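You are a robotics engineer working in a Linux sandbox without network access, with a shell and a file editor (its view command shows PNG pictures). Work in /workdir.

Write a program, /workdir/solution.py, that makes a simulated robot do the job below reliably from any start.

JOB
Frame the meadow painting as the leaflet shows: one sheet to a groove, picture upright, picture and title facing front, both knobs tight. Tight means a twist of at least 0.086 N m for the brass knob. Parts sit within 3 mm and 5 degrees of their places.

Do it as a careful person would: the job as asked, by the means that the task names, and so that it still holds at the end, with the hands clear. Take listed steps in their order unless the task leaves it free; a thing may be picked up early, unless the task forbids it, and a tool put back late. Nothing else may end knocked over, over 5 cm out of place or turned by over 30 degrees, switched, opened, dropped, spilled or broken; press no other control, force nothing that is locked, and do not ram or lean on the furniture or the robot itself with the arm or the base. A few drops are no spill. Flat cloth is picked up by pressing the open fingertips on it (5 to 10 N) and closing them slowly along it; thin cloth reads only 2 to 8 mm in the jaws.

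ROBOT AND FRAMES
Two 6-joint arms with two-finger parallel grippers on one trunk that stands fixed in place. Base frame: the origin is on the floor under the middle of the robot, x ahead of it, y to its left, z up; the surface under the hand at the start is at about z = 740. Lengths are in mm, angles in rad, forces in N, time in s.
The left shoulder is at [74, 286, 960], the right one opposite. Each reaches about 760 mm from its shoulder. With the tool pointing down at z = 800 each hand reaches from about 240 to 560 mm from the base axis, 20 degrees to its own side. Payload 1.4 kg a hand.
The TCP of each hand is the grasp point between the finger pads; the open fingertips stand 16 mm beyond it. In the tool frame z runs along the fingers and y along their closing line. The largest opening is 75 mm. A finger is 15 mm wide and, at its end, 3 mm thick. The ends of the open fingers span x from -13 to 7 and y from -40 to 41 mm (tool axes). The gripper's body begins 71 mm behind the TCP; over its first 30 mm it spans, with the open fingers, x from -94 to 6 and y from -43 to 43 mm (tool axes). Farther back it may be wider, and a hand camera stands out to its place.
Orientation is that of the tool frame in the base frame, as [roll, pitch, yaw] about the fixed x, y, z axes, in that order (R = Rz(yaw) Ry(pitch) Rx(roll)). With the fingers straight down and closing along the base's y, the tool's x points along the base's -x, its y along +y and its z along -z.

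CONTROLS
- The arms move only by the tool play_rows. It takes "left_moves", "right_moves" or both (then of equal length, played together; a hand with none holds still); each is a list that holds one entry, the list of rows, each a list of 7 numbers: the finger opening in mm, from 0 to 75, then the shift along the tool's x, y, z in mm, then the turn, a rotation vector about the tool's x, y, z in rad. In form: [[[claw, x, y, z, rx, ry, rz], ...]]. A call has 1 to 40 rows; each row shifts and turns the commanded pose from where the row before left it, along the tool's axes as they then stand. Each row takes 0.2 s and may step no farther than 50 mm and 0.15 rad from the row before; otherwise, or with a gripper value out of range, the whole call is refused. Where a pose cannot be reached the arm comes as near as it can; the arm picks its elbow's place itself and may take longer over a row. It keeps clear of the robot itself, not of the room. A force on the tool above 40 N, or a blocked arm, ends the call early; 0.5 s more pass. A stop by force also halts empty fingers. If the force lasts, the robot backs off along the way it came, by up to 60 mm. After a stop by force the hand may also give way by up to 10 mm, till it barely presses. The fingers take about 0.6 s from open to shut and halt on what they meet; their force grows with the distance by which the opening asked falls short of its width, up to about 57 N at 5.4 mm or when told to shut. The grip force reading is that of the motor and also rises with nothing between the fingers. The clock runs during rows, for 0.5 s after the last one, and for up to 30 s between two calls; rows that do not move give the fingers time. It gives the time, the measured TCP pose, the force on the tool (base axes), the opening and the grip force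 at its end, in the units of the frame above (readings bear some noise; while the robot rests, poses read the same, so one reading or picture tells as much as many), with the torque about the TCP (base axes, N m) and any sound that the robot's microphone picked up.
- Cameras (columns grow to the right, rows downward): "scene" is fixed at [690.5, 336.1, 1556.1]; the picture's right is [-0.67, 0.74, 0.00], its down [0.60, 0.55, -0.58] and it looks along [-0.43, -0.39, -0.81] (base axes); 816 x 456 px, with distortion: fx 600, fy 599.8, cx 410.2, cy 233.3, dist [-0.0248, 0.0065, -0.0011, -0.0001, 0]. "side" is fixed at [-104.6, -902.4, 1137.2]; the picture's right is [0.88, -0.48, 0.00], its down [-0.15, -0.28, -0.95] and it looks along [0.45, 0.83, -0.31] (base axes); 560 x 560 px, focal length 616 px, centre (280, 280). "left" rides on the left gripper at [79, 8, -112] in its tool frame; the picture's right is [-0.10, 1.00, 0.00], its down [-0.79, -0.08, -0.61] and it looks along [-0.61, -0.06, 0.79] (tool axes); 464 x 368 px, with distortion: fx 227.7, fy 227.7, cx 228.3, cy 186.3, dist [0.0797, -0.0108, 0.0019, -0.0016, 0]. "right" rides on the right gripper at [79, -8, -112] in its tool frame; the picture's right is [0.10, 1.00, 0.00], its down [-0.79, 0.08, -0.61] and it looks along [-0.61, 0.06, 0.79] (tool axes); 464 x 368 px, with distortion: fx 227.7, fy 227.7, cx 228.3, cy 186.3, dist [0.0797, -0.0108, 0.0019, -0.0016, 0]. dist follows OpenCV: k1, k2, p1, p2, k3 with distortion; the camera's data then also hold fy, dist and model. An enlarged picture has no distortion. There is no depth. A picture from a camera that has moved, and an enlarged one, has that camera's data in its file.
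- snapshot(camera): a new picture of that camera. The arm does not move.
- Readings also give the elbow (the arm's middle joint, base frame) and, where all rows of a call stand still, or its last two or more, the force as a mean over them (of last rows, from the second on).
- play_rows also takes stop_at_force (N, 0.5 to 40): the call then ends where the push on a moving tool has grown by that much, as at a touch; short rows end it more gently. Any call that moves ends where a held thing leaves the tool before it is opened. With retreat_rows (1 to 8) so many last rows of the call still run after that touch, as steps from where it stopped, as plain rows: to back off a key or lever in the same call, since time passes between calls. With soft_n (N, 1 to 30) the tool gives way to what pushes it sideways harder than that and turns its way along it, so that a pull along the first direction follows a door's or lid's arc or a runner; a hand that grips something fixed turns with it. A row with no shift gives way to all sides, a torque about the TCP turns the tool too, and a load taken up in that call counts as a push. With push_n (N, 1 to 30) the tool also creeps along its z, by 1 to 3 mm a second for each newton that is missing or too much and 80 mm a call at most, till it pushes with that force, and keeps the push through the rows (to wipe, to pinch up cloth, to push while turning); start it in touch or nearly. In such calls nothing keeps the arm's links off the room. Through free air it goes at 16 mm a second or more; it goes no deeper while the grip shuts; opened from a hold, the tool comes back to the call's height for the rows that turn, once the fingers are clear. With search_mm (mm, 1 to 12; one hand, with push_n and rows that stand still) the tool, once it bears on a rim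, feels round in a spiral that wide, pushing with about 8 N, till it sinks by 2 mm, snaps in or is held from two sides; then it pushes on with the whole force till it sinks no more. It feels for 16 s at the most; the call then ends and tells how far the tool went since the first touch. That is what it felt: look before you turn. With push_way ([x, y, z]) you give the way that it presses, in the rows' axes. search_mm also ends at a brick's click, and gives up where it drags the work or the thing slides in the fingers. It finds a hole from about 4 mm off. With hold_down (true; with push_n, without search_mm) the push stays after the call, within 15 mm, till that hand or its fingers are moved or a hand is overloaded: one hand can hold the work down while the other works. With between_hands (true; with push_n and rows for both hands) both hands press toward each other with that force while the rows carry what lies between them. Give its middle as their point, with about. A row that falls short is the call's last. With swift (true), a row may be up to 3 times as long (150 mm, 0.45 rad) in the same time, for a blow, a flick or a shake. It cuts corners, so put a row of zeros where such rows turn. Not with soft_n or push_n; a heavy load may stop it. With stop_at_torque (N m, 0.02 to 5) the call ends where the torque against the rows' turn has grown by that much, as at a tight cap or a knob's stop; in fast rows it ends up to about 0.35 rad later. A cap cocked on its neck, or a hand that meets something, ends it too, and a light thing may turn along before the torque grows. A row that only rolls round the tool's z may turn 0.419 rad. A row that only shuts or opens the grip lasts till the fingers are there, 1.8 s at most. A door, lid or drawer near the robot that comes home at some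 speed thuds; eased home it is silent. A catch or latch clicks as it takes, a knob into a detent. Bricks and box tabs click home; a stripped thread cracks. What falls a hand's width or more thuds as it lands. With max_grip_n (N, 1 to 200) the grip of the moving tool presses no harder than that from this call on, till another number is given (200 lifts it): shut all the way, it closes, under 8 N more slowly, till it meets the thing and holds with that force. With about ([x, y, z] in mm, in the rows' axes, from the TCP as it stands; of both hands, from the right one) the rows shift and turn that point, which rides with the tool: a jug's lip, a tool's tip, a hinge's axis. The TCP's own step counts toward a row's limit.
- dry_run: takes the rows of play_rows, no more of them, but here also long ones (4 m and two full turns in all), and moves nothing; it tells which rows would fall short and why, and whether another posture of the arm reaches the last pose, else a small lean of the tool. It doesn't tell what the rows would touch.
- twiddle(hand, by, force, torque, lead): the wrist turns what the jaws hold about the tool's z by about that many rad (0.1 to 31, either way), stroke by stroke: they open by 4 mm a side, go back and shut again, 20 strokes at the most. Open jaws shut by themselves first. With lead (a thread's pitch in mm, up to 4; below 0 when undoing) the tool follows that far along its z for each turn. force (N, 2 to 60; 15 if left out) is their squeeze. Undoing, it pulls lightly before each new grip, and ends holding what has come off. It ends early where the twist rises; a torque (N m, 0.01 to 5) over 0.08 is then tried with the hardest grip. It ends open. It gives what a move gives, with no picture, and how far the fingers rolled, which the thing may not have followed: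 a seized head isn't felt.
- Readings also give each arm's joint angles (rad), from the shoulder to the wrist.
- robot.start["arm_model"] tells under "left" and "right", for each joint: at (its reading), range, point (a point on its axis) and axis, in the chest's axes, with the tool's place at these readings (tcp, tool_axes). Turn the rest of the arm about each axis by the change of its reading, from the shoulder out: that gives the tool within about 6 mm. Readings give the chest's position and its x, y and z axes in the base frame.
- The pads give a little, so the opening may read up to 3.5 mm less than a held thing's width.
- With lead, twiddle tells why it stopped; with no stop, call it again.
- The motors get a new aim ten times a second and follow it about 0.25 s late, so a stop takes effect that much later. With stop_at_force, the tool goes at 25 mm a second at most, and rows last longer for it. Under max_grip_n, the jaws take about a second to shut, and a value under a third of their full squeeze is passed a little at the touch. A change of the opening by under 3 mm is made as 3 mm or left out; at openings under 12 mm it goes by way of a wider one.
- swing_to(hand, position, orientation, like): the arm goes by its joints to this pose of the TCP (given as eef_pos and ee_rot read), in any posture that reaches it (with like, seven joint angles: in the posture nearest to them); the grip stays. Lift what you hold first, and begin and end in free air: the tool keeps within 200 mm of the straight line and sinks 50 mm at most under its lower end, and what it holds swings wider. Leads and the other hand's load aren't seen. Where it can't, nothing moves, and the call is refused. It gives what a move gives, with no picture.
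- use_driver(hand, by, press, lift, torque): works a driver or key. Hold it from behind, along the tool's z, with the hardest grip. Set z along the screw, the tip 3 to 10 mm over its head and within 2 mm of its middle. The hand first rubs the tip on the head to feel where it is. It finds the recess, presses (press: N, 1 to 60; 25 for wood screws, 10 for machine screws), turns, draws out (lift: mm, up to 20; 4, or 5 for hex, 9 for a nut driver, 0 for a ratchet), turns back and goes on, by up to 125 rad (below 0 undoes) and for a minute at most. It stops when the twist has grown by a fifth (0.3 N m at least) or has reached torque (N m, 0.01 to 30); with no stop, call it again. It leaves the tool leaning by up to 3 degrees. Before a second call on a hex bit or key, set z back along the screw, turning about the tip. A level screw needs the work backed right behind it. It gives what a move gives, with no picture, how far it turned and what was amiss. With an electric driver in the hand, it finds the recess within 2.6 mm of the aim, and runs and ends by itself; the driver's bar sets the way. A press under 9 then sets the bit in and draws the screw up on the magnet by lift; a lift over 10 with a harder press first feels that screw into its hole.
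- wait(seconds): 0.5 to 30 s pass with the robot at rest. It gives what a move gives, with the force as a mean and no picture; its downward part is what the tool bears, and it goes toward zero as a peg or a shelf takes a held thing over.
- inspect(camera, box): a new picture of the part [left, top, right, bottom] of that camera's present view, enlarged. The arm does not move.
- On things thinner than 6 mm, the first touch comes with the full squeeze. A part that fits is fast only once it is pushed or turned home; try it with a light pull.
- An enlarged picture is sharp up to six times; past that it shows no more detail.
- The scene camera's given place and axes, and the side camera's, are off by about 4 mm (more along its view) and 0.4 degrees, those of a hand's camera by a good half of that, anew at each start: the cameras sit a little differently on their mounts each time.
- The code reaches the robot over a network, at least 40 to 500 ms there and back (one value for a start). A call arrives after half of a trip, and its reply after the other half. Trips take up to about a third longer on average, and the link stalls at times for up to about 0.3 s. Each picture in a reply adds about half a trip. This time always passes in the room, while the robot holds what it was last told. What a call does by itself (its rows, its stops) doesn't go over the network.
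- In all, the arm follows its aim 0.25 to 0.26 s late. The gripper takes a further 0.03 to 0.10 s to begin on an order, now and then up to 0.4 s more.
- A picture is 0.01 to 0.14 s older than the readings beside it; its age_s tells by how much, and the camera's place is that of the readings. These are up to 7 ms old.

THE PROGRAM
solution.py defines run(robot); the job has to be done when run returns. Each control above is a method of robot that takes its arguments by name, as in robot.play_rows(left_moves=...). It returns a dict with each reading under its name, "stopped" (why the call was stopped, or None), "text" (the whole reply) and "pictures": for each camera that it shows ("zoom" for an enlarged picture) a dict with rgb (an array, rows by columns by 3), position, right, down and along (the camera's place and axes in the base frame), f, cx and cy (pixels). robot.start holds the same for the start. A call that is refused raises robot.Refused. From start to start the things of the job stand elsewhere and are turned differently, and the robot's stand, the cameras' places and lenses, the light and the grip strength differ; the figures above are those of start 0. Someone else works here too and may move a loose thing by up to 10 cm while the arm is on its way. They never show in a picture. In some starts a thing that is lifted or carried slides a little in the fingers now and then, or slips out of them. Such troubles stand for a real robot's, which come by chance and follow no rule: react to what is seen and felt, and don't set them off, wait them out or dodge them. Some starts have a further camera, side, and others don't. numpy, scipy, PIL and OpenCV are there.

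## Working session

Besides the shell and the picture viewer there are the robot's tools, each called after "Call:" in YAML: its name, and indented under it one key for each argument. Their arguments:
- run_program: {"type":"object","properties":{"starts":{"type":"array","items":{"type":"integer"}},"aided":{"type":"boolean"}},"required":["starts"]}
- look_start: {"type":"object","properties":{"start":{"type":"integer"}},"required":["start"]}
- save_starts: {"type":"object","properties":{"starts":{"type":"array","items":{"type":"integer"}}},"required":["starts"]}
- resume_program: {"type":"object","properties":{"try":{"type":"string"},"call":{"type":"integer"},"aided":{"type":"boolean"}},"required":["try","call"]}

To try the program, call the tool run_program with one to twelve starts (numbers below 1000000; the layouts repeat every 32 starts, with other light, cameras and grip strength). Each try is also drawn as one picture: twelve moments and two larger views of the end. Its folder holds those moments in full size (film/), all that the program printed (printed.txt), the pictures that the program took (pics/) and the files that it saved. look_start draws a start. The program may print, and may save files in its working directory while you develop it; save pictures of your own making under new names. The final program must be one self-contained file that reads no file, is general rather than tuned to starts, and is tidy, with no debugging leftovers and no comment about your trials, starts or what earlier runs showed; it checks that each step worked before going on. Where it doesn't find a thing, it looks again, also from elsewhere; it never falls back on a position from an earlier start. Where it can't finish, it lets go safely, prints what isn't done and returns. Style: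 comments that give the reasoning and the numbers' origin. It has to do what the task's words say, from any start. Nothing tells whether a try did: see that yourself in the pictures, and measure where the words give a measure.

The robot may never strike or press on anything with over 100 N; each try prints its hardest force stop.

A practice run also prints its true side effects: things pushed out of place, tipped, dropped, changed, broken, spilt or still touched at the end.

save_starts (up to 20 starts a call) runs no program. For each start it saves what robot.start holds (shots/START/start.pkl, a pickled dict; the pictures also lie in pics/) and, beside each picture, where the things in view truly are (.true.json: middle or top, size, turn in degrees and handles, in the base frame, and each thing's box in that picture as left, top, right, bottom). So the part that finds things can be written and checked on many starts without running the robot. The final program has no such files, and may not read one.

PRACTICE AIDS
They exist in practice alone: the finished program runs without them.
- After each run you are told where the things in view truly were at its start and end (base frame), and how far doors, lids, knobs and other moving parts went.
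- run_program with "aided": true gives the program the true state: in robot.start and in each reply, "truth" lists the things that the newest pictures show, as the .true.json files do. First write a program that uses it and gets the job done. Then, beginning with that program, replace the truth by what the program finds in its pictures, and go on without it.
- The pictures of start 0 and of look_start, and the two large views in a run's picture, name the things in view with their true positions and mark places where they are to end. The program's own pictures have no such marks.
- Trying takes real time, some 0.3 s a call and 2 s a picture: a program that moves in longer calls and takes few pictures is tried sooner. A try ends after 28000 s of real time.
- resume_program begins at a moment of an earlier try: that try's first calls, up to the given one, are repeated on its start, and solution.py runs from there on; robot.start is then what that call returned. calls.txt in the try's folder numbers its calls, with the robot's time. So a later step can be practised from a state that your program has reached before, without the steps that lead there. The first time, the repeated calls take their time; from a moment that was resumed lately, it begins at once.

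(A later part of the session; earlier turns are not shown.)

```bash
cd /workdir && cat dev/src/g_worker.py
```

```text
# ---------------------------------------------------------------------------
# Moving and looking
# ---------------------------------------------------------------------------

RAW_HAND, RAW_FIXED = spread(9, 3), spread(8, 0.5)  # the cameras' errors at the start, the arms' own offset included
HAND_DOUBT = spread(1.1, 0.2)  # twice what the fitted flaws typically leave of a hand's error
FIXED_DOUBT = spread((2, 2, 3), 0.1)  # and what is left of a fixed camera's, once it is set right
DOWN = turn(Y, 180)
PARKED = {"left": shift(235, 400, 1015) @ DOWN, "right": shift(235, -430, 1015) @ DOWN}


def lying(mm, degrees):
    """The doubt about a thing that stands on the table."""
    return spread((mm, mm, 0), (0, 0, degrees))


class Worker(Bench):
    """The bench together with the robot that works on it."""

    def __init__(self, robot):
        super().__init__(robot.start)
        self.robot, self.reply = robot, robot.start
        self.lenses = {camera: Lens(data) for camera, data in robot.start["pictures"].items()}
        self.fixed = [camera for camera in self.lenses if camera not in HANDS]
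        self.grasp = {}  # with which each part was last taken
        self.failures = 0  # of the present step

    def note(self, reply):
        self.reply = reply
        for hand, arm in self.arms.items():
            arm.joints, arm.opening = arm.inverse(arm.reading(reply))[0], round(reply[hand + "_gripper_width"])

    def play(self, arm, aims, **limits):
        """Command these poses, a row each."""
        for first in range(0, len(aims), 40):
            rows, reached = [], arm.aim
            for aim in aims[first:first + 40]:
                # The robot rounds a row to 0.1 mm and 0.01 degrees; counting on from that keeps it from adding up.
                step = untwist(inv(reached) @ aim)
                rows.append([float(arm.claw), *step[:3].round(1).tolist(), *((step[3:] / DEG).round(2) * DEG).tolist()])
                reached = reached @ twist(np.array(rows[-1][1:]))
            self.note(self.robot.play_rows(**{arm.hand + "_moves": [rows]}, **limits))
            arm.aim = reached
            stopped = self.reply["stopped"] or apart(arm.aim, arm.reading(self.reply))[0] > 30 and "it fell short"
            if stopped:
                arm.aim, arm.goal, arm.trim = arm.reading(self.reply), arm.joints, np.zeros(3)
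            for each in self.arms.values():
                for name in self.things(each.hand):
                    if each.claw == 0 and not self.grips(each, self.grasp[name]):
                        self.put(name, shift(*self.pose(name)[:2, 3], TABLE_Z) @ rests(SHAPES[name])[0])
                        self.lost.add(name)
                        raise Trouble(f"the {name} slipped out of the {each.hand} hand")
            if stopped:
                raise Trouble(f"the {arm.hand} hand was stopped: {stopped}")

    def grips(self, arm, grasp):
        """Whether the opening suits this grasp. The pads give by up to 3.5 mm, on a sheet by 1 mm."""
        return max(grasp.widths[0] - 4.5, 0.5) < self.reply[arm.hand + "_gripper_width"] < grasp.widths[0] + 2.5

    def follow(self, arm, postures, stride=32.0, rest=2):
        """Go through the postures in rows of `stride` mm at most, and of 0.13 rad, which is near the limit.

        The arm creeps on by up to a millimetre after a move, so the readings only hold after some rows of rest.
        """
        way = [arm.inverse(arm.aim)[0]]
        for posture in postures:
            fine = arm.forward(np.linspace(way[-1], posture, 9))
            steps = untwist(inv(fine[:-1]) @ fine[1:]) * 8
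            rows = max(np.linalg.norm(steps[:, :3], axis=1).max() / stride,
                       np.linalg.norm(steps[:, 3:], axis=1).max() / min(0.13, stride / 100))
            way += list(np.linspace(way[-1], posture, int(rows) + 2)[1:])
        self.play(arm, arm.forward(np.array(way[1:] + way[-1:] * rest)))

    def glide(self, arm, *poses, stride=10.0, strain=0.0, rest=2):
        """Take the tool along straight lines through these true poses, with the joints commanded on by the strain."""
        way = [arm.pose(arm.goal)]
        for pose in poses:
            far, angle = apart(way[-1], pose)
            count = int(max(far / stride, angle / 7.2)) + 1
            way += [blend(way[-1], pose, (k + 1) / count) for k in range(count)]
        postures = arm.solve(shift(*arm.trim) @ np.array(way[1:]))
        if arm.room(postures).min() < -0.02:
            raise Trouble(f"the {arm.hand} hand cannot reach there")
        arm.goal = arm.solve(poses[-1])[0]
        self.follow(arm, postures + strain, 1.5 * stride, rest)
        for pose in poses:
            loop = [k for k, old in enumerate(arm.trail) if max(apart(old, pose)) < 2]
            arm.trail = arm.trail[:loop[0] + 1] if loop else arm.trail + [pose]

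    def retreat(self, arm):
        """Back out by the way that the hand came in."""
        if arm.claw == 0 and arm.opening > 0 and not self.things(arm.hand):
            self.set_claw(arm, min(arm.opening + 8, 75))
        trail, arm.trail, arm.ahead, arm.goal, arm.trim = arm.trail[::-1], [], [], arm.joints, np.zeros(3)
        self.glide(arm, arm.pose(), *trail, stride=5)

    def settle(self, arm, pose, tolerance, point=(0, 0, 0), run_up=(), rounds=5):
        """Glide to the pose and trim the command till the readings put that point of the tool where it belongs.

        Friction holds the joints back by up to 2 mm against the way they go, so a run-up in the direction of the
        move that follows makes the trim hold good for that move.
        """
        miss = np.zeros(3)
        for _ in range(rounds):
            # The joints stick and slip by about a millimetre, so the whole miss would overshoot.
            arm.trim = np.clip(arm.trim + 0.7 * miss, -10, 10)
            self.glide(arm, *run_up, pose, stride=4)
            miss = carry(pose, point) - carry(arm.pose(), point)
            if np.linalg.norm(miss * (1, 1, 0.5)) < tolerance:  # height matters least
                return
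            if np.linalg.norm(miss + arm.trim) > 13:
                raise Trouble(f"something is in the way of the {arm.hand} hand")

    def relax(self, arm):
        """Command the hand to where it is, so that it no longer presses."""
        arm.trim = np.zeros(3)
        self.glide(arm, arm.pose(), stride=4)

    def go(self, arm, posture):
        """Go to a posture round all things, if there is a way."""
        route = self.path(arm, posture)
        if route is not None:
            arm.slack, arm.trim, arm.goal, arm.trail, arm.ahead = np.eye(4), np.zeros(3), posture, [], []
            # The arm trails its command and would cut corners, so it rests for a row at each.
            self.follow(arm, np.repeat(route[1:], 2, axis=0))
            arm.trail = [arm.pose(posture)]
        return route is not None

    def park(self, arm):
        home = arm.inverse(PARKED[arm.hand])[0]
        return np.abs(home - arm.joints).max() < 0.05 or self.go(arm, home)

    def travel(self, arm, posture):
        """Go to a posture. The other hand is sent home if it is in the way."""
        if not (self.go(arm, posture) or (self.park(self.other(arm)) and self.go(arm, posture))):
            raise Trouble(f"no free way for the {arm.hand} hand")

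    def make_way(self, arm, tools):
        """Send the other hand home if it is near any of these poses of the tool."""
        other = self.other(arm)
        postures = arm.solve(np.array(tools))
        if arm.room(postures).min() < 0:
            raise Trouble(f"the {arm.hand} hand cannot reach there")
        middles, radii = self.company(arm, postures)
        if (between(middles, *self.company(other)) - radii).min() < 25:
            self.park(other)

    def set_claw(self, arm, opening, **limits):
        arm.claw = opening
        self.play(arm, [arm.aim, arm.aim], **limits)

    # Looking -----------------------------------------------------------------

    def lens(self, camera):
        arm = self.arms.get(camera)
        return self.lenses[camera].at(arm.pose() @ arm.camera()) if arm else self.lenses[camera]

    def picture(self, camera, focus=None):
        """A new picture with its true pose, enlarged on the points of the focus if they fill little of it."""
        lens = self.lens(camera)
        pixels = np.array([(0, 0), lens.size]) if focus is None else lens.pixels(carry(inv(lens.pose), focus))
        low, high = np.clip(pixels.min(axis=0) - 8, 0, lens.size), np.clip(pixels.max(axis=0) + 8, 0, lens.size)
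        # Past four times, the edges are wider than the fit's reach.
        half = lens.size * np.clip(((high - low) / lens.size).max(), 0.25, 1) / 2
        middle = np.clip((low + high) / 2, half, lens.size - half)
        if half[0] < 0.42 * lens.size[0]:
            box = [int(edge) for edge in (*(middle - half), *(middle + half))]
            picture = Picture(self.robot.inspect(camera=camera, box=box)["pictures"]["zoom"])
        else:
            picture = Picture(self.robot.snapshot(camera=camera)["pictures"][camera])
        picture.pose = lens.pose
        return picture

    def links(self, name):
        """The chain of a thing or a hand for a view. An arm may slip between views, so each keeps its present pose."""
        chain = self.chain(name)
        return [self.arms[chain[0]].pose(), *chain] if chain[0] in HANDS else chain

    def view(self, camera, lens, names, eye=None):
        """The view of these things through a lens. Unless its chain is given, a hand's camera rides on the hand."""
        eye = eye or ([*self.links(camera), self.arms[camera].camera()] if camera in HANDS else [lens.pose, camera])
        held = [name for hand in HANDS for name in self.things(hand)]
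        screens = [(SHAPES[name], self.links(name)) for name in self.known() + held if name not in names]
        for hand, arm in self.arms.items():
            if hand == camera:
                screens.append((hand_shape(arm.opening), eye + [inv(arm.camera())]))
            else:
                middles, radii = arm.balls(arm.joints[None], hand_balls(arm.opening)[-6:])
                screens.append((Balls(middles[0], radii), []))
                screens.append((hand_shape(arm.opening), self.links(hand) if self.things(hand) else [arm.pose()]))
        return View(lens, eye, {name: (SHAPES[name], self.links(name)) for name in names}, screens)

    def all_poses(self):
        """The poses that the chains name; for a hand, that is its error."""
        return {**self.poses, **dict.fromkeys(HANDS, np.eye(4))}

    def attempt(self, views, doubts):
        """A fit that is yet to be solved, in which the views' cameras are in doubt as well."""
        eyes = {link: FIXED_DOUBT if link in self.fixed else HAND_DOUBT
                for view in views for link in view.camera if isinstance(link, str)}
        return Fit({**dict.fromkeys(eyes, np.eye(4)), **self.all_poses()}, {**eyes, **doubts}, views)

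    def match(self, views, doubts):
        """Fit the views' bodies, of which the first is the one that matters most."""
        name, *around = views[0].bodies
        fit = self.attempt(views, doubts).solve(name)
        if fit.support(name) > 0.72 and not fit.misses(*around):
            return fit
        # Things slip and get pushed, so they are also sought farther off; that needs clearly better evidence.
        wider = Fit(fit.prior, {thing: (5 if thing == name else 3.5) * doubt for thing, doubt in fit.free.items()}, views)
        return wider if wider.solve(name).score() > fit.score() + 8 else fit

    def believe(self, fit):
        """Take over the fitted poses, unless the first body, or the others as a whole, are not there."""
        first, *others = fit.bodies
        # A wooden part that has turned or slid along itself still shows half of its edges; so does one in bad light.
        missing = [first] * fit.misses(first, share=0.45 if self.failures % 2 or first in FAINT else 0.62)
        missing += others[:fit.misses(*others)]
        if missing:
            self.lost.update(missing)
            raise Trouble(f"the {missing[-1]} is not where it should be")
        for name in fit.free:
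            if name in HANDS:
                arm = self.arms[name]
                arm.slack = rigid(arm.pose() @ fit[name] @ inv(arm.pose()) @ arm.slack)
            elif name in self.poses:
                self.poses[name] = fit[name]

    def look(self, cameras, doubts, focus=None, beside=()):
        """Correct the doubted things' poses by those cameras that show the first of them, or else by the fixed ones."""
        names = [name for name in dict.fromkeys([*doubts, *beside]) if name in SHAPES]

        def shows(camera):
            view = self.view(camera, self.lens(camera), names[:1], [self.lens(camera).pose])
            view.trace(self.all_poses(), 2)
            return len(view.seen) >= 15

        cameras = list(filter(shows, cameras)) or list(filter(shows, self.fixed))
        if cameras:
            self.believe(self.match([self.view(camera, self.picture(camera, focus), names) for camera in cameras], doubts))

    def watch(self, arm, target, cost, limit=np.inf):
        """Take the arm's camera to look at the target from where the cost, a function of its lens, is low."""
        joints, cameras = self.lookouts(arm, target, (170, 400))
        efforts = np.linalg.norm((joints - arm.joints) * LEVERS, axis=1) / 4000
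        efforts += np.linalg.norm(target - cameras[:, :3, 3], axis=1) / 400
        pick = np.argsort(efforts + self.random.random(len(efforts)))[:90]
        costs = {k: cost(self.lenses[arm.hand].at(cameras[k])) for k in pick}
        best = sorted((k for k in pick if costs[k] < limit), key=lambda k: costs[k] + efforts[k])
        return any(self.go(arm, joints[k]) for k in best[:5])

    # Finding the arms' flaws -------------------------------------------------

    def survey(self, views=9):
        """Look at the three large things from postures that differ as much as they can, and fit the flaws to that."""
        bases, sightings = ("foot", "board", "rack"), []
        for arm in self.arms.values():
            self.park(self.other(arm))
            choice = np.concatenate([self.lookouts(arm, self.pose(base)[:3, 3], (210, 380))[0] for base in bases])
            been = [arm.joints]
            while len(been) <= views and len(choice):
                novelty = cdist(choice, been).min(axis=1)
                # The first looks stay close to home, while little is known.
                pick = novelty.argmin() if len(been) == 1 else np.argsort(-novelty)[len(choice) // (4 * len(been))]
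                posture, choice = choice[pick], np.delete(choice, pick, axis=0)
                if not self.go(arm, posture):
                    continue
                been.append(posture)
                sightings += self.sight(arm, bases, RAW_HAND / (1 if sum(s[0] is arm for s in sightings) < 6 else 3))
                self.fit_flaws(bases, sightings)
        return all(sum(s[0] is arm for s in sightings) >= 6 for arm in self.arms.values())

    def family(self, base):
        """A thing and the parts on it that show firm edges; the sheets lean in their slots."""
        return [base] + [name for name in self.things(base) if name not in SHEETS]

    def sight(self, arm, bases, doubt):
        """For each large thing in a new picture: arm, joints, its name, the camera's pose from it, and that pose's weight."""
        picture, sightings = self.picture(arm.hand), []
        view = self.view(arm.hand, picture, [name for base in bases for name in self.family(base)])
        whole = Fit(self.all_poses(), {arm.hand: doubt, **dict.fromkeys(bases, lying(2, 0.7))}, [view]).solve()
        for base in bases:
            views = [self.view(arm.hand, picture, self.family(base))]
            fit = Fit(whole.poses(), {arm.hand: spread(5, 1.5)}, views).refine(views, self.family(base))
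            if sum(fit.count.values()) > 45 and fit.support(base) > 0.4:
                covariance = fit.root(arm.hand) @ fit.root(arm.hand).T + spread(0.3, 0.07) ** 2
                sightings.append((arm, arm.joints, base, inv(fit[base]) @ arm.pose() @ fit[arm.hand] @ arm.camera(),
                                  np.linalg.inv(np.linalg.cholesky(covariance))))
        return sightings

    def fit_flaws(self, bases, sightings):
        """Least squares on both arms' flaws and the places of the large things."""
        if not sightings:
            return
        size, loose = FLAWS.size, lying(8, 3)[:, [0, 1, 5]]

        def unpack(z):
            flaws = {hand: FLAWS + FLAW_SPREAD * z[k * size:(k + 1) * size].reshape(FLAWS.shape) for k, hand in enumerate(HANDS)}
            return flaws, {base: self.poses[base] @ twist(loose @ part) for base, part in zip(bases, z[2 * size:].reshape(-1, 3))}

        def misses(z):
            (flaws, poses), found = unpack(z), [z]
            for hand, arm in self.arms.items():
                mine = [s[1:] for s in sightings if s[0] is arm]
                if mine:
                    joints, names, cameras, weights = zip(*mine)
                    seen = np.array([poses[name] for name in names]) @ np.array(cameras) @ inv(arm.eye @ twist(flaws[hand][4]))
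                    miss = np.einsum("nij,nj->ni", weights, untwist(inv(seen) @ arm.model(np.array(joints), flaws[hand])))
                    # A wrong sighting, or one of a thing that was moved, loses its say.
                    found.append((miss / (1 + (miss ** 2).sum(axis=1, keepdims=True) / 15) ** 0.35).ravel())
            return np.concatenate(found)

        known = [np.divide(arm.flaws - FLAWS, FLAW_SPREAD, out=np.zeros_like(FLAWS), where=FLAW_SPREAD > 0) for arm in self.arms.values()]
        flaws, poses = unpack(least_squares(misses, np.r_[np.ravel(known), np.zeros(3 * len(bases))], max_nfev=12).x)
        self.poses.update(poses)
        for hand, arm in self.arms.items():
            arm.flaws = flaws[hand]
```

```bash
cd /workdir && cat dev/src/h_find.py
```

```text
# ---------------------------------------------------------------------------
# Finding the things
# ---------------------------------------------------------------------------

TILE = 125.0  # half the width of a patch that is searched at a time; more than anyone moves a thing
TILES = [np.array([x, y, TABLE_Z]) for y in range(-575, 576, 230) for x in (290, 520)]  # all that the hands reach


def square(middle, reach):
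    return middle + reach * np.array([(x, y, 0) for x in (-1, 0, 1) for y in (-1, 0, 1)])


def footprint(name, pose):
    return cv2.convexHull(carry(pose, SHAPES[name].corners)[:, :2].astype(np.float32))


class Seeker(Worker):

    def __init__(self, robot):
        super().__init__(robot)
        self.refuted = {name: [] for name in SHAPES}  # where each thing was sought in vain

    def explore(self):
        """Find the large things roughly, and by them the flaws of the arms."""
        for name, (base, pose) in STORED.items():
            self.put(name, pose, base)
        for arm in self.arms.values():
            self.park(arm)
        self.spot({camera: self.picture(camera) for camera in self.fixed}, RAW_FIXED)
        # What the fixed cameras do not show well, the hands' cameras seek from high up.
        for _, x, y in itertools.product(range(3), (680, 430), (0, 280, -330)):
            hand = self.unexplored() and self.free_watch(square((x, y, 880), 200), anew=True)
            if hand:
                self.spot({hand: self.aligned(hand, RAW_HAND)}, RAW_HAND / 2)
        if self.unexplored():
            raise Trouble(f"the {self.unexplored()[0]} is nowhere to be seen")
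        if not any(self.survey() for _ in range(3)):
            raise Trouble("the hands' cameras do not recognise the bench")

    def spot(self, pictures, doubt):
        """Put those large things on the bench that these pictures show nearly whole."""
        for name in self.unexplored():
            guesses, fits = np.concatenate([self.guesses(name, middle + 60 * X, TILE) for middle in TILES]), []
            for rival in scan(pictures.values(), self.assembly(name), guesses, 14, 3):
                self.put(name, rival.astype(float))
                views = [self.view(camera, picture, self.family(name), [picture.pose, camera + " picture"])
                         for camera, picture in pictures.items()]
                fit = self.attempt(views, {name: lying(10, 3), **{view.camera[1]: doubt for view in views}}).solve()
                # A few edges of a thing that is mostly out of the picture or hidden would fit in many places.
                share = max(picture.shows(carry(inv(picture.pose) @ fit[name], BEADS[name])).mean() for picture in pictures.values())
                fits += [fit] * bool(share > 0.7 and sum(fit.count.values()) > 55 and self.room_for(name, fit[name])
                                     and fit.support(*fit.bodies) > (0.7 if name in FAINT else 0.8))
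                del self.holder[name]
            if fits:
                self.put(name, max(fits, key=lambda fit: fit.support(*fit.bodies) - 0.02 * fit.z @ fit.z)[name])

    def aligned(self, camera, doubt):
        """A new picture whose pose is set right by the large things that are known."""
        picture = self.picture(camera)
        names = [name for base in LARGE if base in self.holder for name in self.family(base)]
        if names:
            view = self.view(camera, picture, names, [picture.pose, "picture"])
            picture.pose = rigid(picture.pose @ self.attempt([view], {"picture": doubt}).solve()["picture"])
        return picture

    def assembly(self, name):
        """A thing with all that stands on it, as one body."""
        if not self.things(name):
            return SHAPES[name]
        whole = Shape().join(SHAPES[name], np.eye(4))
        for part in self.things(name):
            whole = whole if part == "clear pane" else whole.join(SHAPES[part], self.poses[part])
        return whole

    def berths(self, name):
        """The places that are made for a part, each as holder and pose."""
        found = [("foot", SEATS[name])] + [STORED.get(name) or SLOTS[name]]
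        found += [(holder, pose @ FLIP) for holder, pose in found if name not in SHEETS + KNOBS]
        return [(holder, pose) for holder, pose in found if holder in self.holder]

    def guesses(self, name, middle, reach, leaning=False):
        """Poses in which a thing may lie within reach of that place, 14 mm apart for a large one and else 5 mm."""
        if name in LARGE:
            # These stand upright and face the robot, more or less.
            step, lying_poses, turns = 14, shift(z=LARGE[name] - TABLE_Z)[None], np.arange(-42, 43, 6)
        else:
            step, lying_poses, turns = 5, (leanings if leaning else rests)(SHAPES[name]), np.arange(0, 360, 10)
        offsets = np.arange(-reach, reach + 1, step)
        spots = np.array([(middle[0] + x, middle[1] + y, TABLE_Z) for x in offsets for y in offsets])
        for base in [base for base in ("board", "foot", "rack") if base in self.holder and name not in LARGE and not leaning]:
            spots[SHAPES[base].gap(carry(inv(self.pose(base)), spots + 5 * Z)) < 0, 2] = LARGE[base]
        poses = np.tile((frame(rot(turns[:, None] * DEG * Z))[:, None] @ lying_poses).astype(np.float32), (len(spots), 1, 1, 1, 1))
        poses[..., :3, 3] += spots[:, None, None]
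        berths = [] if name in LARGE else [self.pose(holder) @ pose for holder, pose in self.berths(name)]
        near = [pose for pose in berths if np.abs(pose[:2, 3] - middle[:2]).max() < reach + 20]
        return np.r_[poses.reshape(-1, 4, 4), np.reshape(near, (-1, 4, 4)).astype(np.float32)]

    def overview(self):
        """Clear the fixed cameras' view, and set their poses right by the large things."""
        for arm in self.arms.values():
            self.park(arm)
        views = []
        for camera in self.fixed:
            picture = self.aligned(camera, RAW_FIXED)
            self.lenses[camera].pose = picture.pose
            views.append(self.view(camera, picture, ["slab"], [picture.pose]))
        # All places count from the arms' joints, and these sit up to 15 mm off on their slab.
        self.poses["slab"] = Fit({**self.all_poses(), "slab": np.eye(4)}, {"slab": lying(8, 0.3)}, views).solve()["slab"]

    def free_watch(self, points, anew=False):
        """Take the nearer free hand to where its camera shows most of the points; that hand, or None.

        With `anew`, a view that differs from the present one is preferred.
        """
        target, poses = points.mean(axis=0), self.all_poses()

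        def cost(lens):
            sight, old = (unit(target - each.pose[:3, 3]) for each in (lens, self.lens(arm.hand)))
            hidden = ~lens.shows(carry(inv(lens.pose), points) * (1.1, 1.1, 1))
            for shape, chain in self.view(arm.hand, lens, [], [lens.pose]).screens:
                to_body = inv(place(poses, chain))
                hidden |= shape.hides(carry(to_body, points), carry(to_body, lens.pose[:3, 3]))
            # Steep views show no heights, flat ones no holes.
            return 4 * hidden.mean() + 2 * abs(sight[2] + 0.7) - anew * min(2 * np.linalg.norm(sight - old), 1)

        for arm in sorted(self.arms.values(), key=lambda arm: np.linalg.norm(arm.points[0] - target)):
            if not self.things(arm.hand) and (self.watch(arm, target, cost)
                                              or self.park(self.other(arm)) and self.watch(arm, target, cost)):
                return arm.hand
        return None

    def suspects(self, name, middle, by_hand):
        """Likeness and pose of the best matches in one patch, as the fixed cameras show it or a hand's camera."""
        shape, patch = self.assembly(name), square(middle, TILE)
        cameras = [self.free_watch(patch)] if by_hand else self.fixed
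        pictures = [self.picture(camera, square(middle, TILE + np.ptp(shape.corners, axis=0).max() / 2)) for camera in cameras
                    if camera and self.lens(camera).shows(carry(inv(self.lens(camera).pose), patch)).any()]
        for picture in pictures:
            self.explain(picture)
        found = scan(pictures, shape, self.guesses(name, middle, TILE), 14 if name in LARGE else 5, 6) if pictures else []
        # Among the many edges of the floor or a hand anything fits somehow, but no better than it does beside.
        beside = frame(np.tile(np.eye(3), (9, 1, 1)), square(np.zeros(3), 22))
        values = [np.mean([likeness(picture, shape, beside @ pose, 1) for picture in pictures], axis=0) for pose in found]
        return [(value[4] - np.median(value), pose) for value, pose in zip(values, found) if self.room_for(name, pose)]

    def explain(self, picture):
        """Strike out the edges of the things that are not sought, and all that is printed on them."""
        names = [name for name in self.known() if not self.lost & set(self.chain(name))]
        view = View(picture, [picture.pose], {name: (SHAPES[name], self.chain(name)) for name in names})
        if names:
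            view.trace(self.poses, 2)
            picture.explained[tuple(picture.pixels(view.seen).round().astype(int).T[::-1])] = 1
        for name in {*SHEETS, "leaflet"} & {*names}:
            corners = carry(inv(picture.pose) @ self.pose(name), SHAPES[name].corners)
            if corners[:, 2].min() > 30:
                cv2.fillConvexPoly(picture.explained, cv2.convexHull(picture.pixels(corners).astype(np.int32)), 1)
        picture.explained = cv2.dilate(picture.explained, np.ones((5, 5)))

    def room_for(self, name, pose):
        """Whether a thing at that pose would be outside of all others, but for its tenon and its very surface."""
        if name in LARGE:
            others = [footprint(base, self.pose(base)) for base in LARGE if base != name and base in self.holder]
            # Two of these may seem to overlap by 10 mm along a whole side.
            return all(cv2.intersectConvexConvex(footprint(name, pose), other)[0] < 2000 for other in others)
        beads = BEADS[name][BEADS[name][:, 2] >= 0]
        core = carry(pose, 0.7 * beads + 0.3 * beads.mean(axis=0))
        gaps = [SHAPES[thing].gap(carry(inv(self.pose(thing)), core)) for thing in self.known() if name not in self.chain(thing)]
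        return np.mean(np.min(gaps, axis=0) < -0.5) < 0.2

    def confirm(self, name, pose):
        """Look closely at a suspect from two sides. If it is there, it is put on the bench in the pose that fits best."""
        shape, views = self.assembly(name), []
        focus = carry(pose, shape.corners)
        middle = focus.mean(axis=0)
        self.put(name, pose.astype(float))
        for anew in (False, True):
            hand = self.free_watch(focus[::len(focus) // 24 + 1], anew)
            if hand is None:
                return False
            picture = self.picture(hand, np.r_[focus + 20, focus - 20])
            views.append(self.view(hand, picture, self.family(name), [picture.pose, f"picture {len(views)}"]))
        pictures = [view.picture for view in views]
        if name in LARGE:
            rivals = scan(pictures, shape, self.guesses(name, pose[:3, 3], 20), 14, 3)
        else:
            rivals = [rival for leaning in (False, True) for rival in scan(pictures, shape, self.guesses(name, middle, 20, leaning), 4)]
        # Which way round a part lies shows only in its small edges, so both ways are tried in full.
        rivals += [shift(*middle) @ FLIP @ shift(*-middle) @ rival for rival in rivals[:name == "title block"]]
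        fits = []
        for rival in [pose, *rivals]:
            self.put(name, rival)
            fit = self.attempt(views, {name: lying(4, 2) if name in LARGE else spread(3, 5)}).solve(name)
            fits += [fit] * bool(fit.sees(*fit.bodies) and self.room_for(name, fit[name]))
        self.put(name, max(fits, key=Fit.score)[name] if fits else pose)
        if fits:
            self.lost.remove(name)
            self.berth(name)
        return bool(fits)

    def berth(self, name):
        """Count a part to the thing in whose slot or on whose spot it was found. In the frame it may be wedged aslant."""
        for holder, berth in [] if name in LARGE else self.berths(name):
            far, angle = apart(self.pose(holder) @ berth, self.pose(name))
            leeway = 3 if holder == "foot" and name in PRESSES else 1
            if far < 6 * leeway and (angle < 7 * leeway or name in KNOBS):
                self.put(name, inv(self.pose(holder)) @ self.pose(name), holder)

    def slide(self, name):
        """The doubt about a held part: flat pads let it slide along them and turn about their closing line."""
        hold = inv(self.poses[name])
        turns, zero = hold[:3, :3], np.zeros((3, 3))
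        adjoint = np.block([[turns, np.cross(np.eye(3), hold[:3, 3]) @ turns], [zero, turns]])
        return adjoint @ spread((1.5, 0.4, 1.5), (0.3, 1.3, 0.4))

    def locate_held(self, name):
        """Find a part anew that has slid or turned far in the fingers."""
        hand, held, corners = self.holder[name], self.poses[name], carry(self.pose(name), SHAPES[name].corners)
        cameras = [hand, *self.fixed, self.free_watch(corners[::len(corners) // 24 + 1], anew=True)]
        views = [self.view(camera, self.picture(camera, np.r_[corners + 40, corners - 40]), [name]) for camera in cameras if camera]
        fits = []
        for angle in range(-40, 41, 10):  # a fit only finds turns of up to 15 degrees
            self.poses[name] = shift(z=9) @ turn(Y, angle) @ shift(z=-9) @ held
            fits.append(self.attempt(views, {name: 6 * self.slide(name), hand: HAND_DOUBT}).solve(name))
        self.poses[name] = held
        self.believe(max(fits, key=Fit.score))
        self.lost.remove(name)

    def locate(self, name):
        """Make sure of a thing's pose. If it is not where it was, seek it nearby and then everywhere."""
        self.lost.add(name)
        if self.holder.get(name) in HANDS:
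            return self.locate_held(name)
        nearby = [np.array([*self.pose(name)[:2, 3], TABLE_Z])] if name in self.holder else []
        if nearby and self.confirm(name, self.pose(name)):
            return
        for by_hand, middles in itertools.product((False, True), (nearby, TILES)):
            if middles and not by_hand:
                self.overview()
            found = [(value, pose, carry(pose, SHAPES[name].corners).mean(axis=0))
                     for middle in middles for value, pose in self.suspects(name, middle, by_hand)]
            for _ in range(4):
                if found:
                    # A place that was looked at in vain gives way to others, but it may be tried again later.
                    _, pose, spot = max(found, key=lambda suspect: suspect[0] - 0.05 * sum(
                        np.linalg.norm(suspect[2] - old) < 30 for old in self.refuted[name]))
                    if self.confirm(name, pose):
                        return
                    self.refuted[name].append(spot)
                    found = [suspect for suspect in found if np.linalg.norm(suspect[2] - spot) > 30]
        raise Trouble(f"the {name} is nowhere to be seen")
```

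```bash
cd /workdir && sed -n 1,290p dev/src/i_job.py
```

```text
# ---------------------------------------------------------------------------
# Taking, handing over and fitting the parts
# ---------------------------------------------------------------------------

AWAY = shift(z=-BACK_OFF)
# The play of the parts in the frame. An upright has 0.4 mm in its mortise, and tilts at a touch.
PLAY = {**dict.fromkeys(POSTS, spread((0.3, 0.3, 0.15), (0.6, 0.5, 1))), "bottom rail": spread(0.3, 0.2),
        "top rail": spread((1, 1, 0.3), (0.3, 0.5, 0.5))}
# How far from its seat a part may be when it has been let go.
LEEWAY = {**dict.fromkeys(SEATS, spread((1, 1, 1.5), 0.7)), "bottom rail": spread((1.5, 0.5, 1.5), (0.5, 6, 0.7)),
          **dict.fromkeys(SHEETS, spread((0.4, 0.6, 4), (0.7, 0.2, 0.3)))}
TIGHT = 0.086  # N m
# On a knob the pads slip at 0.0055 N m for each newton of grip: the light grip gives 0.07 N m, the first firm one 0.2.
LIGHT_GRIP, FIRM_GRIPS = 12, [36] * 8 + [45] * 4 + [200] * 4


def vagueness(information):
    """The doubt in mm that this information leaves about some spots. Their height matters least."""
    return np.sqrt(np.einsum("sii,i->s", np.linalg.inv(information + np.eye(3) / 3 ** 2), [1, 1, 0.25]).mean())


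def around(points, reach):
    return np.concatenate([points + corner for corner in itertools.product((-reach, reach), repeat=3)])


class Fitter(Seeker):

    def __init__(self, robot):
        super().__init__(robot)
        self.tight = set()  # the knobs that have been tightened

    def hold(self, name):
        """The present hold on a part, as a list of one grasp."""
        return Grasps(inv(self.poses[name]), self.grasp[name].widths, 0, self.grasp[name].fits)

    def loose(self, name):
        """The doubts about a part that is not in a hand, and about what it stands on."""
        holder = self.holder[name]
        if holder is None:
            return {name: lying(2.5, 1) if name == "foot" else spread(2, 2)}
        if name in SHEETS:
            # The fingers set a sheet upright as they shut, so its lean does not matter.
            return {holder: lying(2, 0.6)}
        return {name: PLAY[name] if name in POSTS else lying(2, 2), holder: lying(2, 0.6)}

    def take(self, arm, name, grasp):
        tool, width = grasp.tools[0], grasp.widths[0]
        start = self.pose(name) @ tool
        self.make_way(arm, [start @ AWAY, start, shift(z=LIFT) @ start])
        self.set_claw(arm, open_width(name, width))
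        self.travel(arm, arm.solve(start @ AWAY)[0])
        holder, focus = self.holder[name], around(carry(self.pose(name), SHAPES[name].corners), 20)
        self.look([arm.hand], self.loose(name), focus, self.family(holder) if holder else ())
        self.close_on(arm, name, grasp)
        if name != "foot":
            arm.trail = [shift(z=LIFT) @ arm.pose(arm.goal)]
            self.glide(arm, *arm.trail, stride=5)

    def close_on(self, arm, name, grasp):
        target = self.pose(name) @ grasp.tools[0]
        self.settle(arm, target @ shift(z=-0.8 * BACK_OFF), 1.5, run_up=[target @ AWAY])
        self.settle(arm, target, 1.0, rounds=3)
        pose = self.pose(name)
        self.set_claw(arm, 0, max_grip_n=200)
        if not self.grips(arm, grasp):
            self.lost |= set() if self.holder[name] in HANDS else set(self.loose(name))
            raise Trouble(f"the {arm.hand} hand missed the {name}")
        # The pads centre the part between them and turn its faces their way.
        tool = grasp.tools[0]
        off = untwist(inv(arm.pose()) @ pose @ tool) * (1, 0, 1, 0, 1, 0)
        face = Y if name in KNOBS else tool[:3, 1].round() @ tool[:3, :3]
        self.put(name, twist(off) @ shift(z=16) @ frame(rot(np.cross(face, Y))) @ shift(z=-16) @ inv(tool), arm.hand)
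        self.grasp[name], arm.trail = grasp, []

    def let_go(self, arm, name, holder, room=75):
        pose, width = self.pose(name), self.grasp[name].widths[0]
        self.set_claw(arm, min(open_width(name, width), width + room))
        self.put(name, pose if holder is None else inv(self.pose(holder)) @ pose, holder)
        self.back_off(arm)

    def back_off(self, arm):
        arm.trail, arm.ahead = [arm.pose(arm.goal) @ AWAY], []
        self.glide(arm, *arm.trail, stride=6)

    def hand_over(self, giver, name, grasp, pose):
        taker = self.other(giver)
        self.travel(giver, giver.solve(pose @ inv(self.poses[name]))[0])
        self.set_claw(taker, open_width(name, grasp.widths[0]))
        self.travel(taker, taker.solve(self.pose(name) @ grasp.tools[0] @ AWAY)[0])
        self.look(HANDS, {name: self.slide(name), giver.hand: HAND_DOUBT})
        width = self.grasp[name].widths[0]
        self.close_on(taker, name, grasp)
        self.set_claw(giver, open_width(name, width))
        self.back_off(giver)

    # Fitting -----------------------------------------------------------------

    def site(self, name, side=0):
        """The foot's pose. For what goes on the uprights, it is turned and shifted as their tops are, or one side's."""
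        foot, seat = self.pose("foot"), SEATS[name]
        if not seat[2, 3]:
            return foot
        side = np.sign(seat[1, 3]) or side
        tops = np.array([carry(self.poses[post], (0, 0, seat[2, 3] + DEPTHS[name])) for post in POSTS])
        middle, across = (1 - side, 1 + side) @ tops / 2, np.arctan2(*(tops[1] - tops[0])[:2]) / DEG
        return foot @ level(*middle[:2], 0, -across) @ shift(-FRAME_X, -side * POST_Y)

    def framework(self, name, doubt):
        """This doubt about a part, and the doubts about the foot and the other wooden parts on it."""
        for post in set(POSTS) & set(self.things("foot")):
            # Left alone an upright settles, so what was last seen of its tilt only counts in part.
            self.poses[post] = blend(SEATS[post], self.poses[post], 0.6)
        others = [part for part in self.things("foot") if part in PLAY and part != name]
        return {name: doubt, "foot": lying(1.2, 0.4), **{part: PLAY[part] for part in others}}

    def measure(self, arm, name):
        """Fit the held part and the frame. The free hand looks from new sides till no direction is left in doubt."""
        observer, doubts = self.other(arm), self.framework(name, self.slide(name))
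        spots, views, known, fit = carry(self.pose(name), SPOTS[name]), [], np.zeros((1, 3, 3)), None

        def promise(camera, lens):
            return self.view(camera, lens, list(doubts), [lens.pose]).insight(self.all_poses(), name, spots)

        def shoot(camera):
            picture = self.picture(camera, around(spots, 26))
            # The observer may move on, so each of its pictures has an error of its own.
            eye = [picture.pose, f"picture {len(views)}"] if camera == observer.hand else None
            views.append(self.view(camera, picture, list(doubts), eye))

        for camera in (arm.hand, observer.hand, *self.fixed):
            told = promise(camera, self.lens(camera))
            if np.einsum("sii->s", told).max() > 3:  # a fifth of what a good view tells
                shoot(camera)
                known = known + told
        for _ in range(3):
            # Two good views that are 40 degrees apart leave 0.8 mm.
            if vagueness(known) > (0.55 if self.failures else 0.8) and self.watch(
                    observer, spots.mean(axis=0), lambda lens: 4 * vagueness(known + promise(observer.hand, lens)),
                    limit=4 * 0.85 * vagueness(known)):
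                shoot(observer.hand)
            elif fit:
                break
            if not views:
                raise Trouble(f"no camera can see the {name}")
            fit = self.match(views, {**doubts, arm.hand: HAND_DOUBT})
            known = sum(view.insight(fit.poses(), name, spots, found=True) for view in views)
        self.believe(fit)

    def tools(self, name, poses, side=0):
        """The tool's poses at which the held part has these poses in the frame of its site."""
        return self.site(name, side) @ np.array(poses) @ inv(self.poses[name])

    def steer(self, arm, name, *poses, side=0, stride=2):
        self.glide(arm, *self.tools(name, poses, side), stride=stride)

    def aim_at(self, arm, name, start, pose, point, side=0, check=None):
        """Come from the start and bring that point of the part to where it is at this pose, as the cameras see it."""
        onward, miss = unit(pose[:3, 3] - start[:3, 3]), np.inf
        for _ in range(4):
            first, last = self.tools(name, [start, pose], side)
            self.settle(arm, last, 0.7, carry(self.poses[name], point), [first])
            if np.linalg.norm(miss) < 2:  # so small a correction needs no new look
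                return
            self.measure(arm, name)
            if check:
                check()
            miss = carry(inv(self.site(name, side)) @ self.pose(name), point) - carry(pose, point)
            if np.linalg.norm(np.cross(miss, onward)) < 0.8 and abs(miss @ onward) < 1.5:
                return

    def lag(self, arm, onward):
        """How far the hand stays short of where it was sent, along a direction in the foot's frame."""
        return (arm.pose(arm.goal) - arm.pose())[:3, 3] @ self.pose("foot")[:3, :3] @ onward

    def above(self, name):
        """Height of a part over its seat."""
        return (inv(self.pose("foot")) @ self.pose(name))[2, 3] - SEATS[name][2, 3]

    def wiggle(self, arm, name, pose, radius):
        """Bear down with 3 N on a part that is stuck at this pose, and work it round in a circle."""
        # A command that simply lay deeper would push the part aside by more than half as much as down.
        strain = arm.strain(carry(self.poses[name], np.mean(SPOTS[name], axis=0)), -3 * Z)
        circle = [shift(*rot(k * Z) @ X * radius) @ pose for k in range(7)]
        self.glide(arm, *self.tools(name, [pose, *circle, pose]), stride=2, strain=strain)

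    def insert(self, arm, name, way):
        """Lower a part with tenons or holes into its seat. Their tapers catch it from 1.7 mm off."""
        depth, seat = DEPTHS[name], shift(z=SEATS[name][2, 3] - way[-1][2, 3]) @ way[-1]

        def make_sure(engaged):
            # A part that is in after all would lift the frame, so it takes a look to say that it is not.
            if self.above(name) > depth - engaged:
                self.measure(arm, name)
            if self.above(name) > depth - engaged:
                raise Trouble(f"the {name} did not go in")

        self.steer(arm, name, shift(z=depth + 10) @ seat, stride=6)
        self.aim_at(arm, name, shift(z=depth + 10) @ seat, shift(z=depth + 3) @ seat, np.mean(SPOTS[name], axis=0))
        self.steer(arm, name, shift(z=depth - 4.5) @ seat)
        if self.above(name) > depth - 2.5:
            self.wiggle(arm, name, shift(z=depth - 1.5) @ seat, 2.5)
        make_sure(1.7)
        if name not in KNOBS:
            self.steer(arm, name, shift(z=-2) @ seat, stride=2.5)
            if self.above(name) > 1:
                self.wiggle(arm, name, shift(z=-1) @ seat, 2)
            make_sure(4.5)  # from there on it cannot topple
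        self.steer(arm, name, shift(z=-1) @ way[-1])

    def thread(self, arm, name, mouth, gate, width):
        """Get a part in between the uprights, where it has 1 mm of room a side at most.

        Tipped by 5 degrees, it goes in by one corner; that pushes its upright aside to make room for the other. At
        the pose `mouth` the part's leading edge lies along the y of the `gate`, and it goes on against the gate's z.
        """
        def tipped(side, out, height, degrees=5):
            corner = side * width / 2
            return gate @ shift(0, corner + side * out, height) @ turn(X, -degrees * side) @ shift(0, -corner) @ inv(gate) @ mouth

        def corner(side):
            return carry(inv(mouth) @ gate, (0, side * width / 2, 0))

        def advance(pose, side):
            self.steer(arm, name, pose, side=side)
            if self.lag(arm, -gate[:3, 2]) > 3.8:  # friction alone makes up to 2 mm
                raise Trouble(f"a corner of the {name} met an upright")

        def check(side, depth):
            post = POSTS[side > 0]
            across, _, height = carry(inv(self.pose(post) @ inv(SEATS[post]) @ gate) @ self.pose(name), corner(side))
            if height > -depth or name in SHEETS and abs(across) > GROOVE_PITCH / 2:
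                raise Trouble(f"a corner of the {name} missed its way")

        side = max((-1, 1), key=lambda side: arm.room(arm.solve(self.tools(name, [tipped(side, -2.5, 4)])))[0])
        self.steer(arm, name, tipped(side, 0, 12, 0), stride=10)
        self.aim_at(arm, name, tipped(side, -2.5, 11), tipped(side, -2.5, 4), corner(side), side)
        advance(tipped(side, -2.5, -4.5), side)
        self.aim_at(arm, name, tipped(side, 1.5, -3), tipped(side, 1.5, -6), corner(-side), -side, lambda: check(side, 2.5))
        advance(tipped(side, 1.5, -14.5), -side)
        self.steer(arm, name, tipped(side, 1, -20, 1))
        self.measure(arm, name)
        check(side, 10)
        check(-side, 10)

    def fit_sheet(self, arm, name, way):
        mouth = shift(z=DEPTHS[name]) @ SEATS[name]
        self.thread(arm, name, mouth, mouth, SHEET_WIDTH)
        tips = carry(self.tools(name, way[-1]), [(-6, 0, 16), (6, 0, 16)])[:, 2].min()
        # However the sheet sits in the fingers, their tips stop just above the sheets that are in.
        end = shift(z=FOOT_Z + RAIL_FLOOR + SHEET_HEIGHT + 3.5 - tips) @ way[-1]
        self.steer(arm, name, shift(z=-30) @ mouth, end, stride=7)

    def fit_rail(self, arm, name, way):
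        corners = carry(way[1], SHAPES[name].corners)
        lead = corners[corners[:, 0].argmax()]
        gate = shift(FRAME_X - 16, 0, lead[2]) @ turn(Y, -90)
        self.thread(arm, name, shift(FRAME_X - 16 - lead[0]) @ way[1], gate, RAIL_LENGTH)
        self.steer(arm, name, way[1], shift(z=12) @ way[-1], stride=3)
        self.aim_at(arm, name, shift(z=12) @ way[-1], shift(z=5) @ way[-1], (0, 0, -RAIL_TENON))
        self.steer(arm, name, shift(z=-1) @ way[-1])
        self.set_claw(arm, open_width(name, 32))
        # The front finger follows the rail up to where its front face belongs, which pushes the tenon into the slot.
        # Meanwhile the hand leans farther, or it would meet an upright and tip the frame.
        tool = inv(self.pose("foot")) @ arm.pose()
        tip = min(carry(tool, [(0, side * arm.opening / 2, 16) for side in (-1, 1)]), key=lambda tip: tip[0])
        self.glide(arm, *(self.pose("foot") @ shift(x, tip[1], 7) @ turn(Y, -more) @ shift(*-tip) @ tool
                          for x, more in ((tip[0] + 2, 2), (FRAME_X - 14, 9))), stride=1.5)

    def fit_part(self, arm, name):
        way = ways(name)[self.fitting(arm, name, self.hold(name))[:, 0].argmax()]
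        tools = self.tools(name, way)
        tools = np.r_[tools, tools[-1:] @ AWAY]
        self.make_way(arm, tools)
        self.travel(arm, arm.solve(tools[0])[0])
        arm.ahead = arm.solve(tools)
        self.measure(arm, name)
        (self.fit_sheet if name in SHEETS else self.fit_rail if name == "bottom rail" else self.insert)(arm, name, way)
        self.let_go(arm, name, "foot", 14)
        self.check(name)

    def check(self, name):
        """See how a part sits that should now be in its seat."""
        self.poses[name] = shift(z=THREAD * (name in KNOBS)) @ SEATS[name]
        focus = around(carry(self.pose(name), SHAPES[name].corners), 12)
        self.look(self.lenses, self.framework(name, LEEWAY[name]), focus)

    def press(self, name):
        """Press a part home with shut fingertips: from 7 mm past its seat, the soft arm does so with about 4 N."""
```

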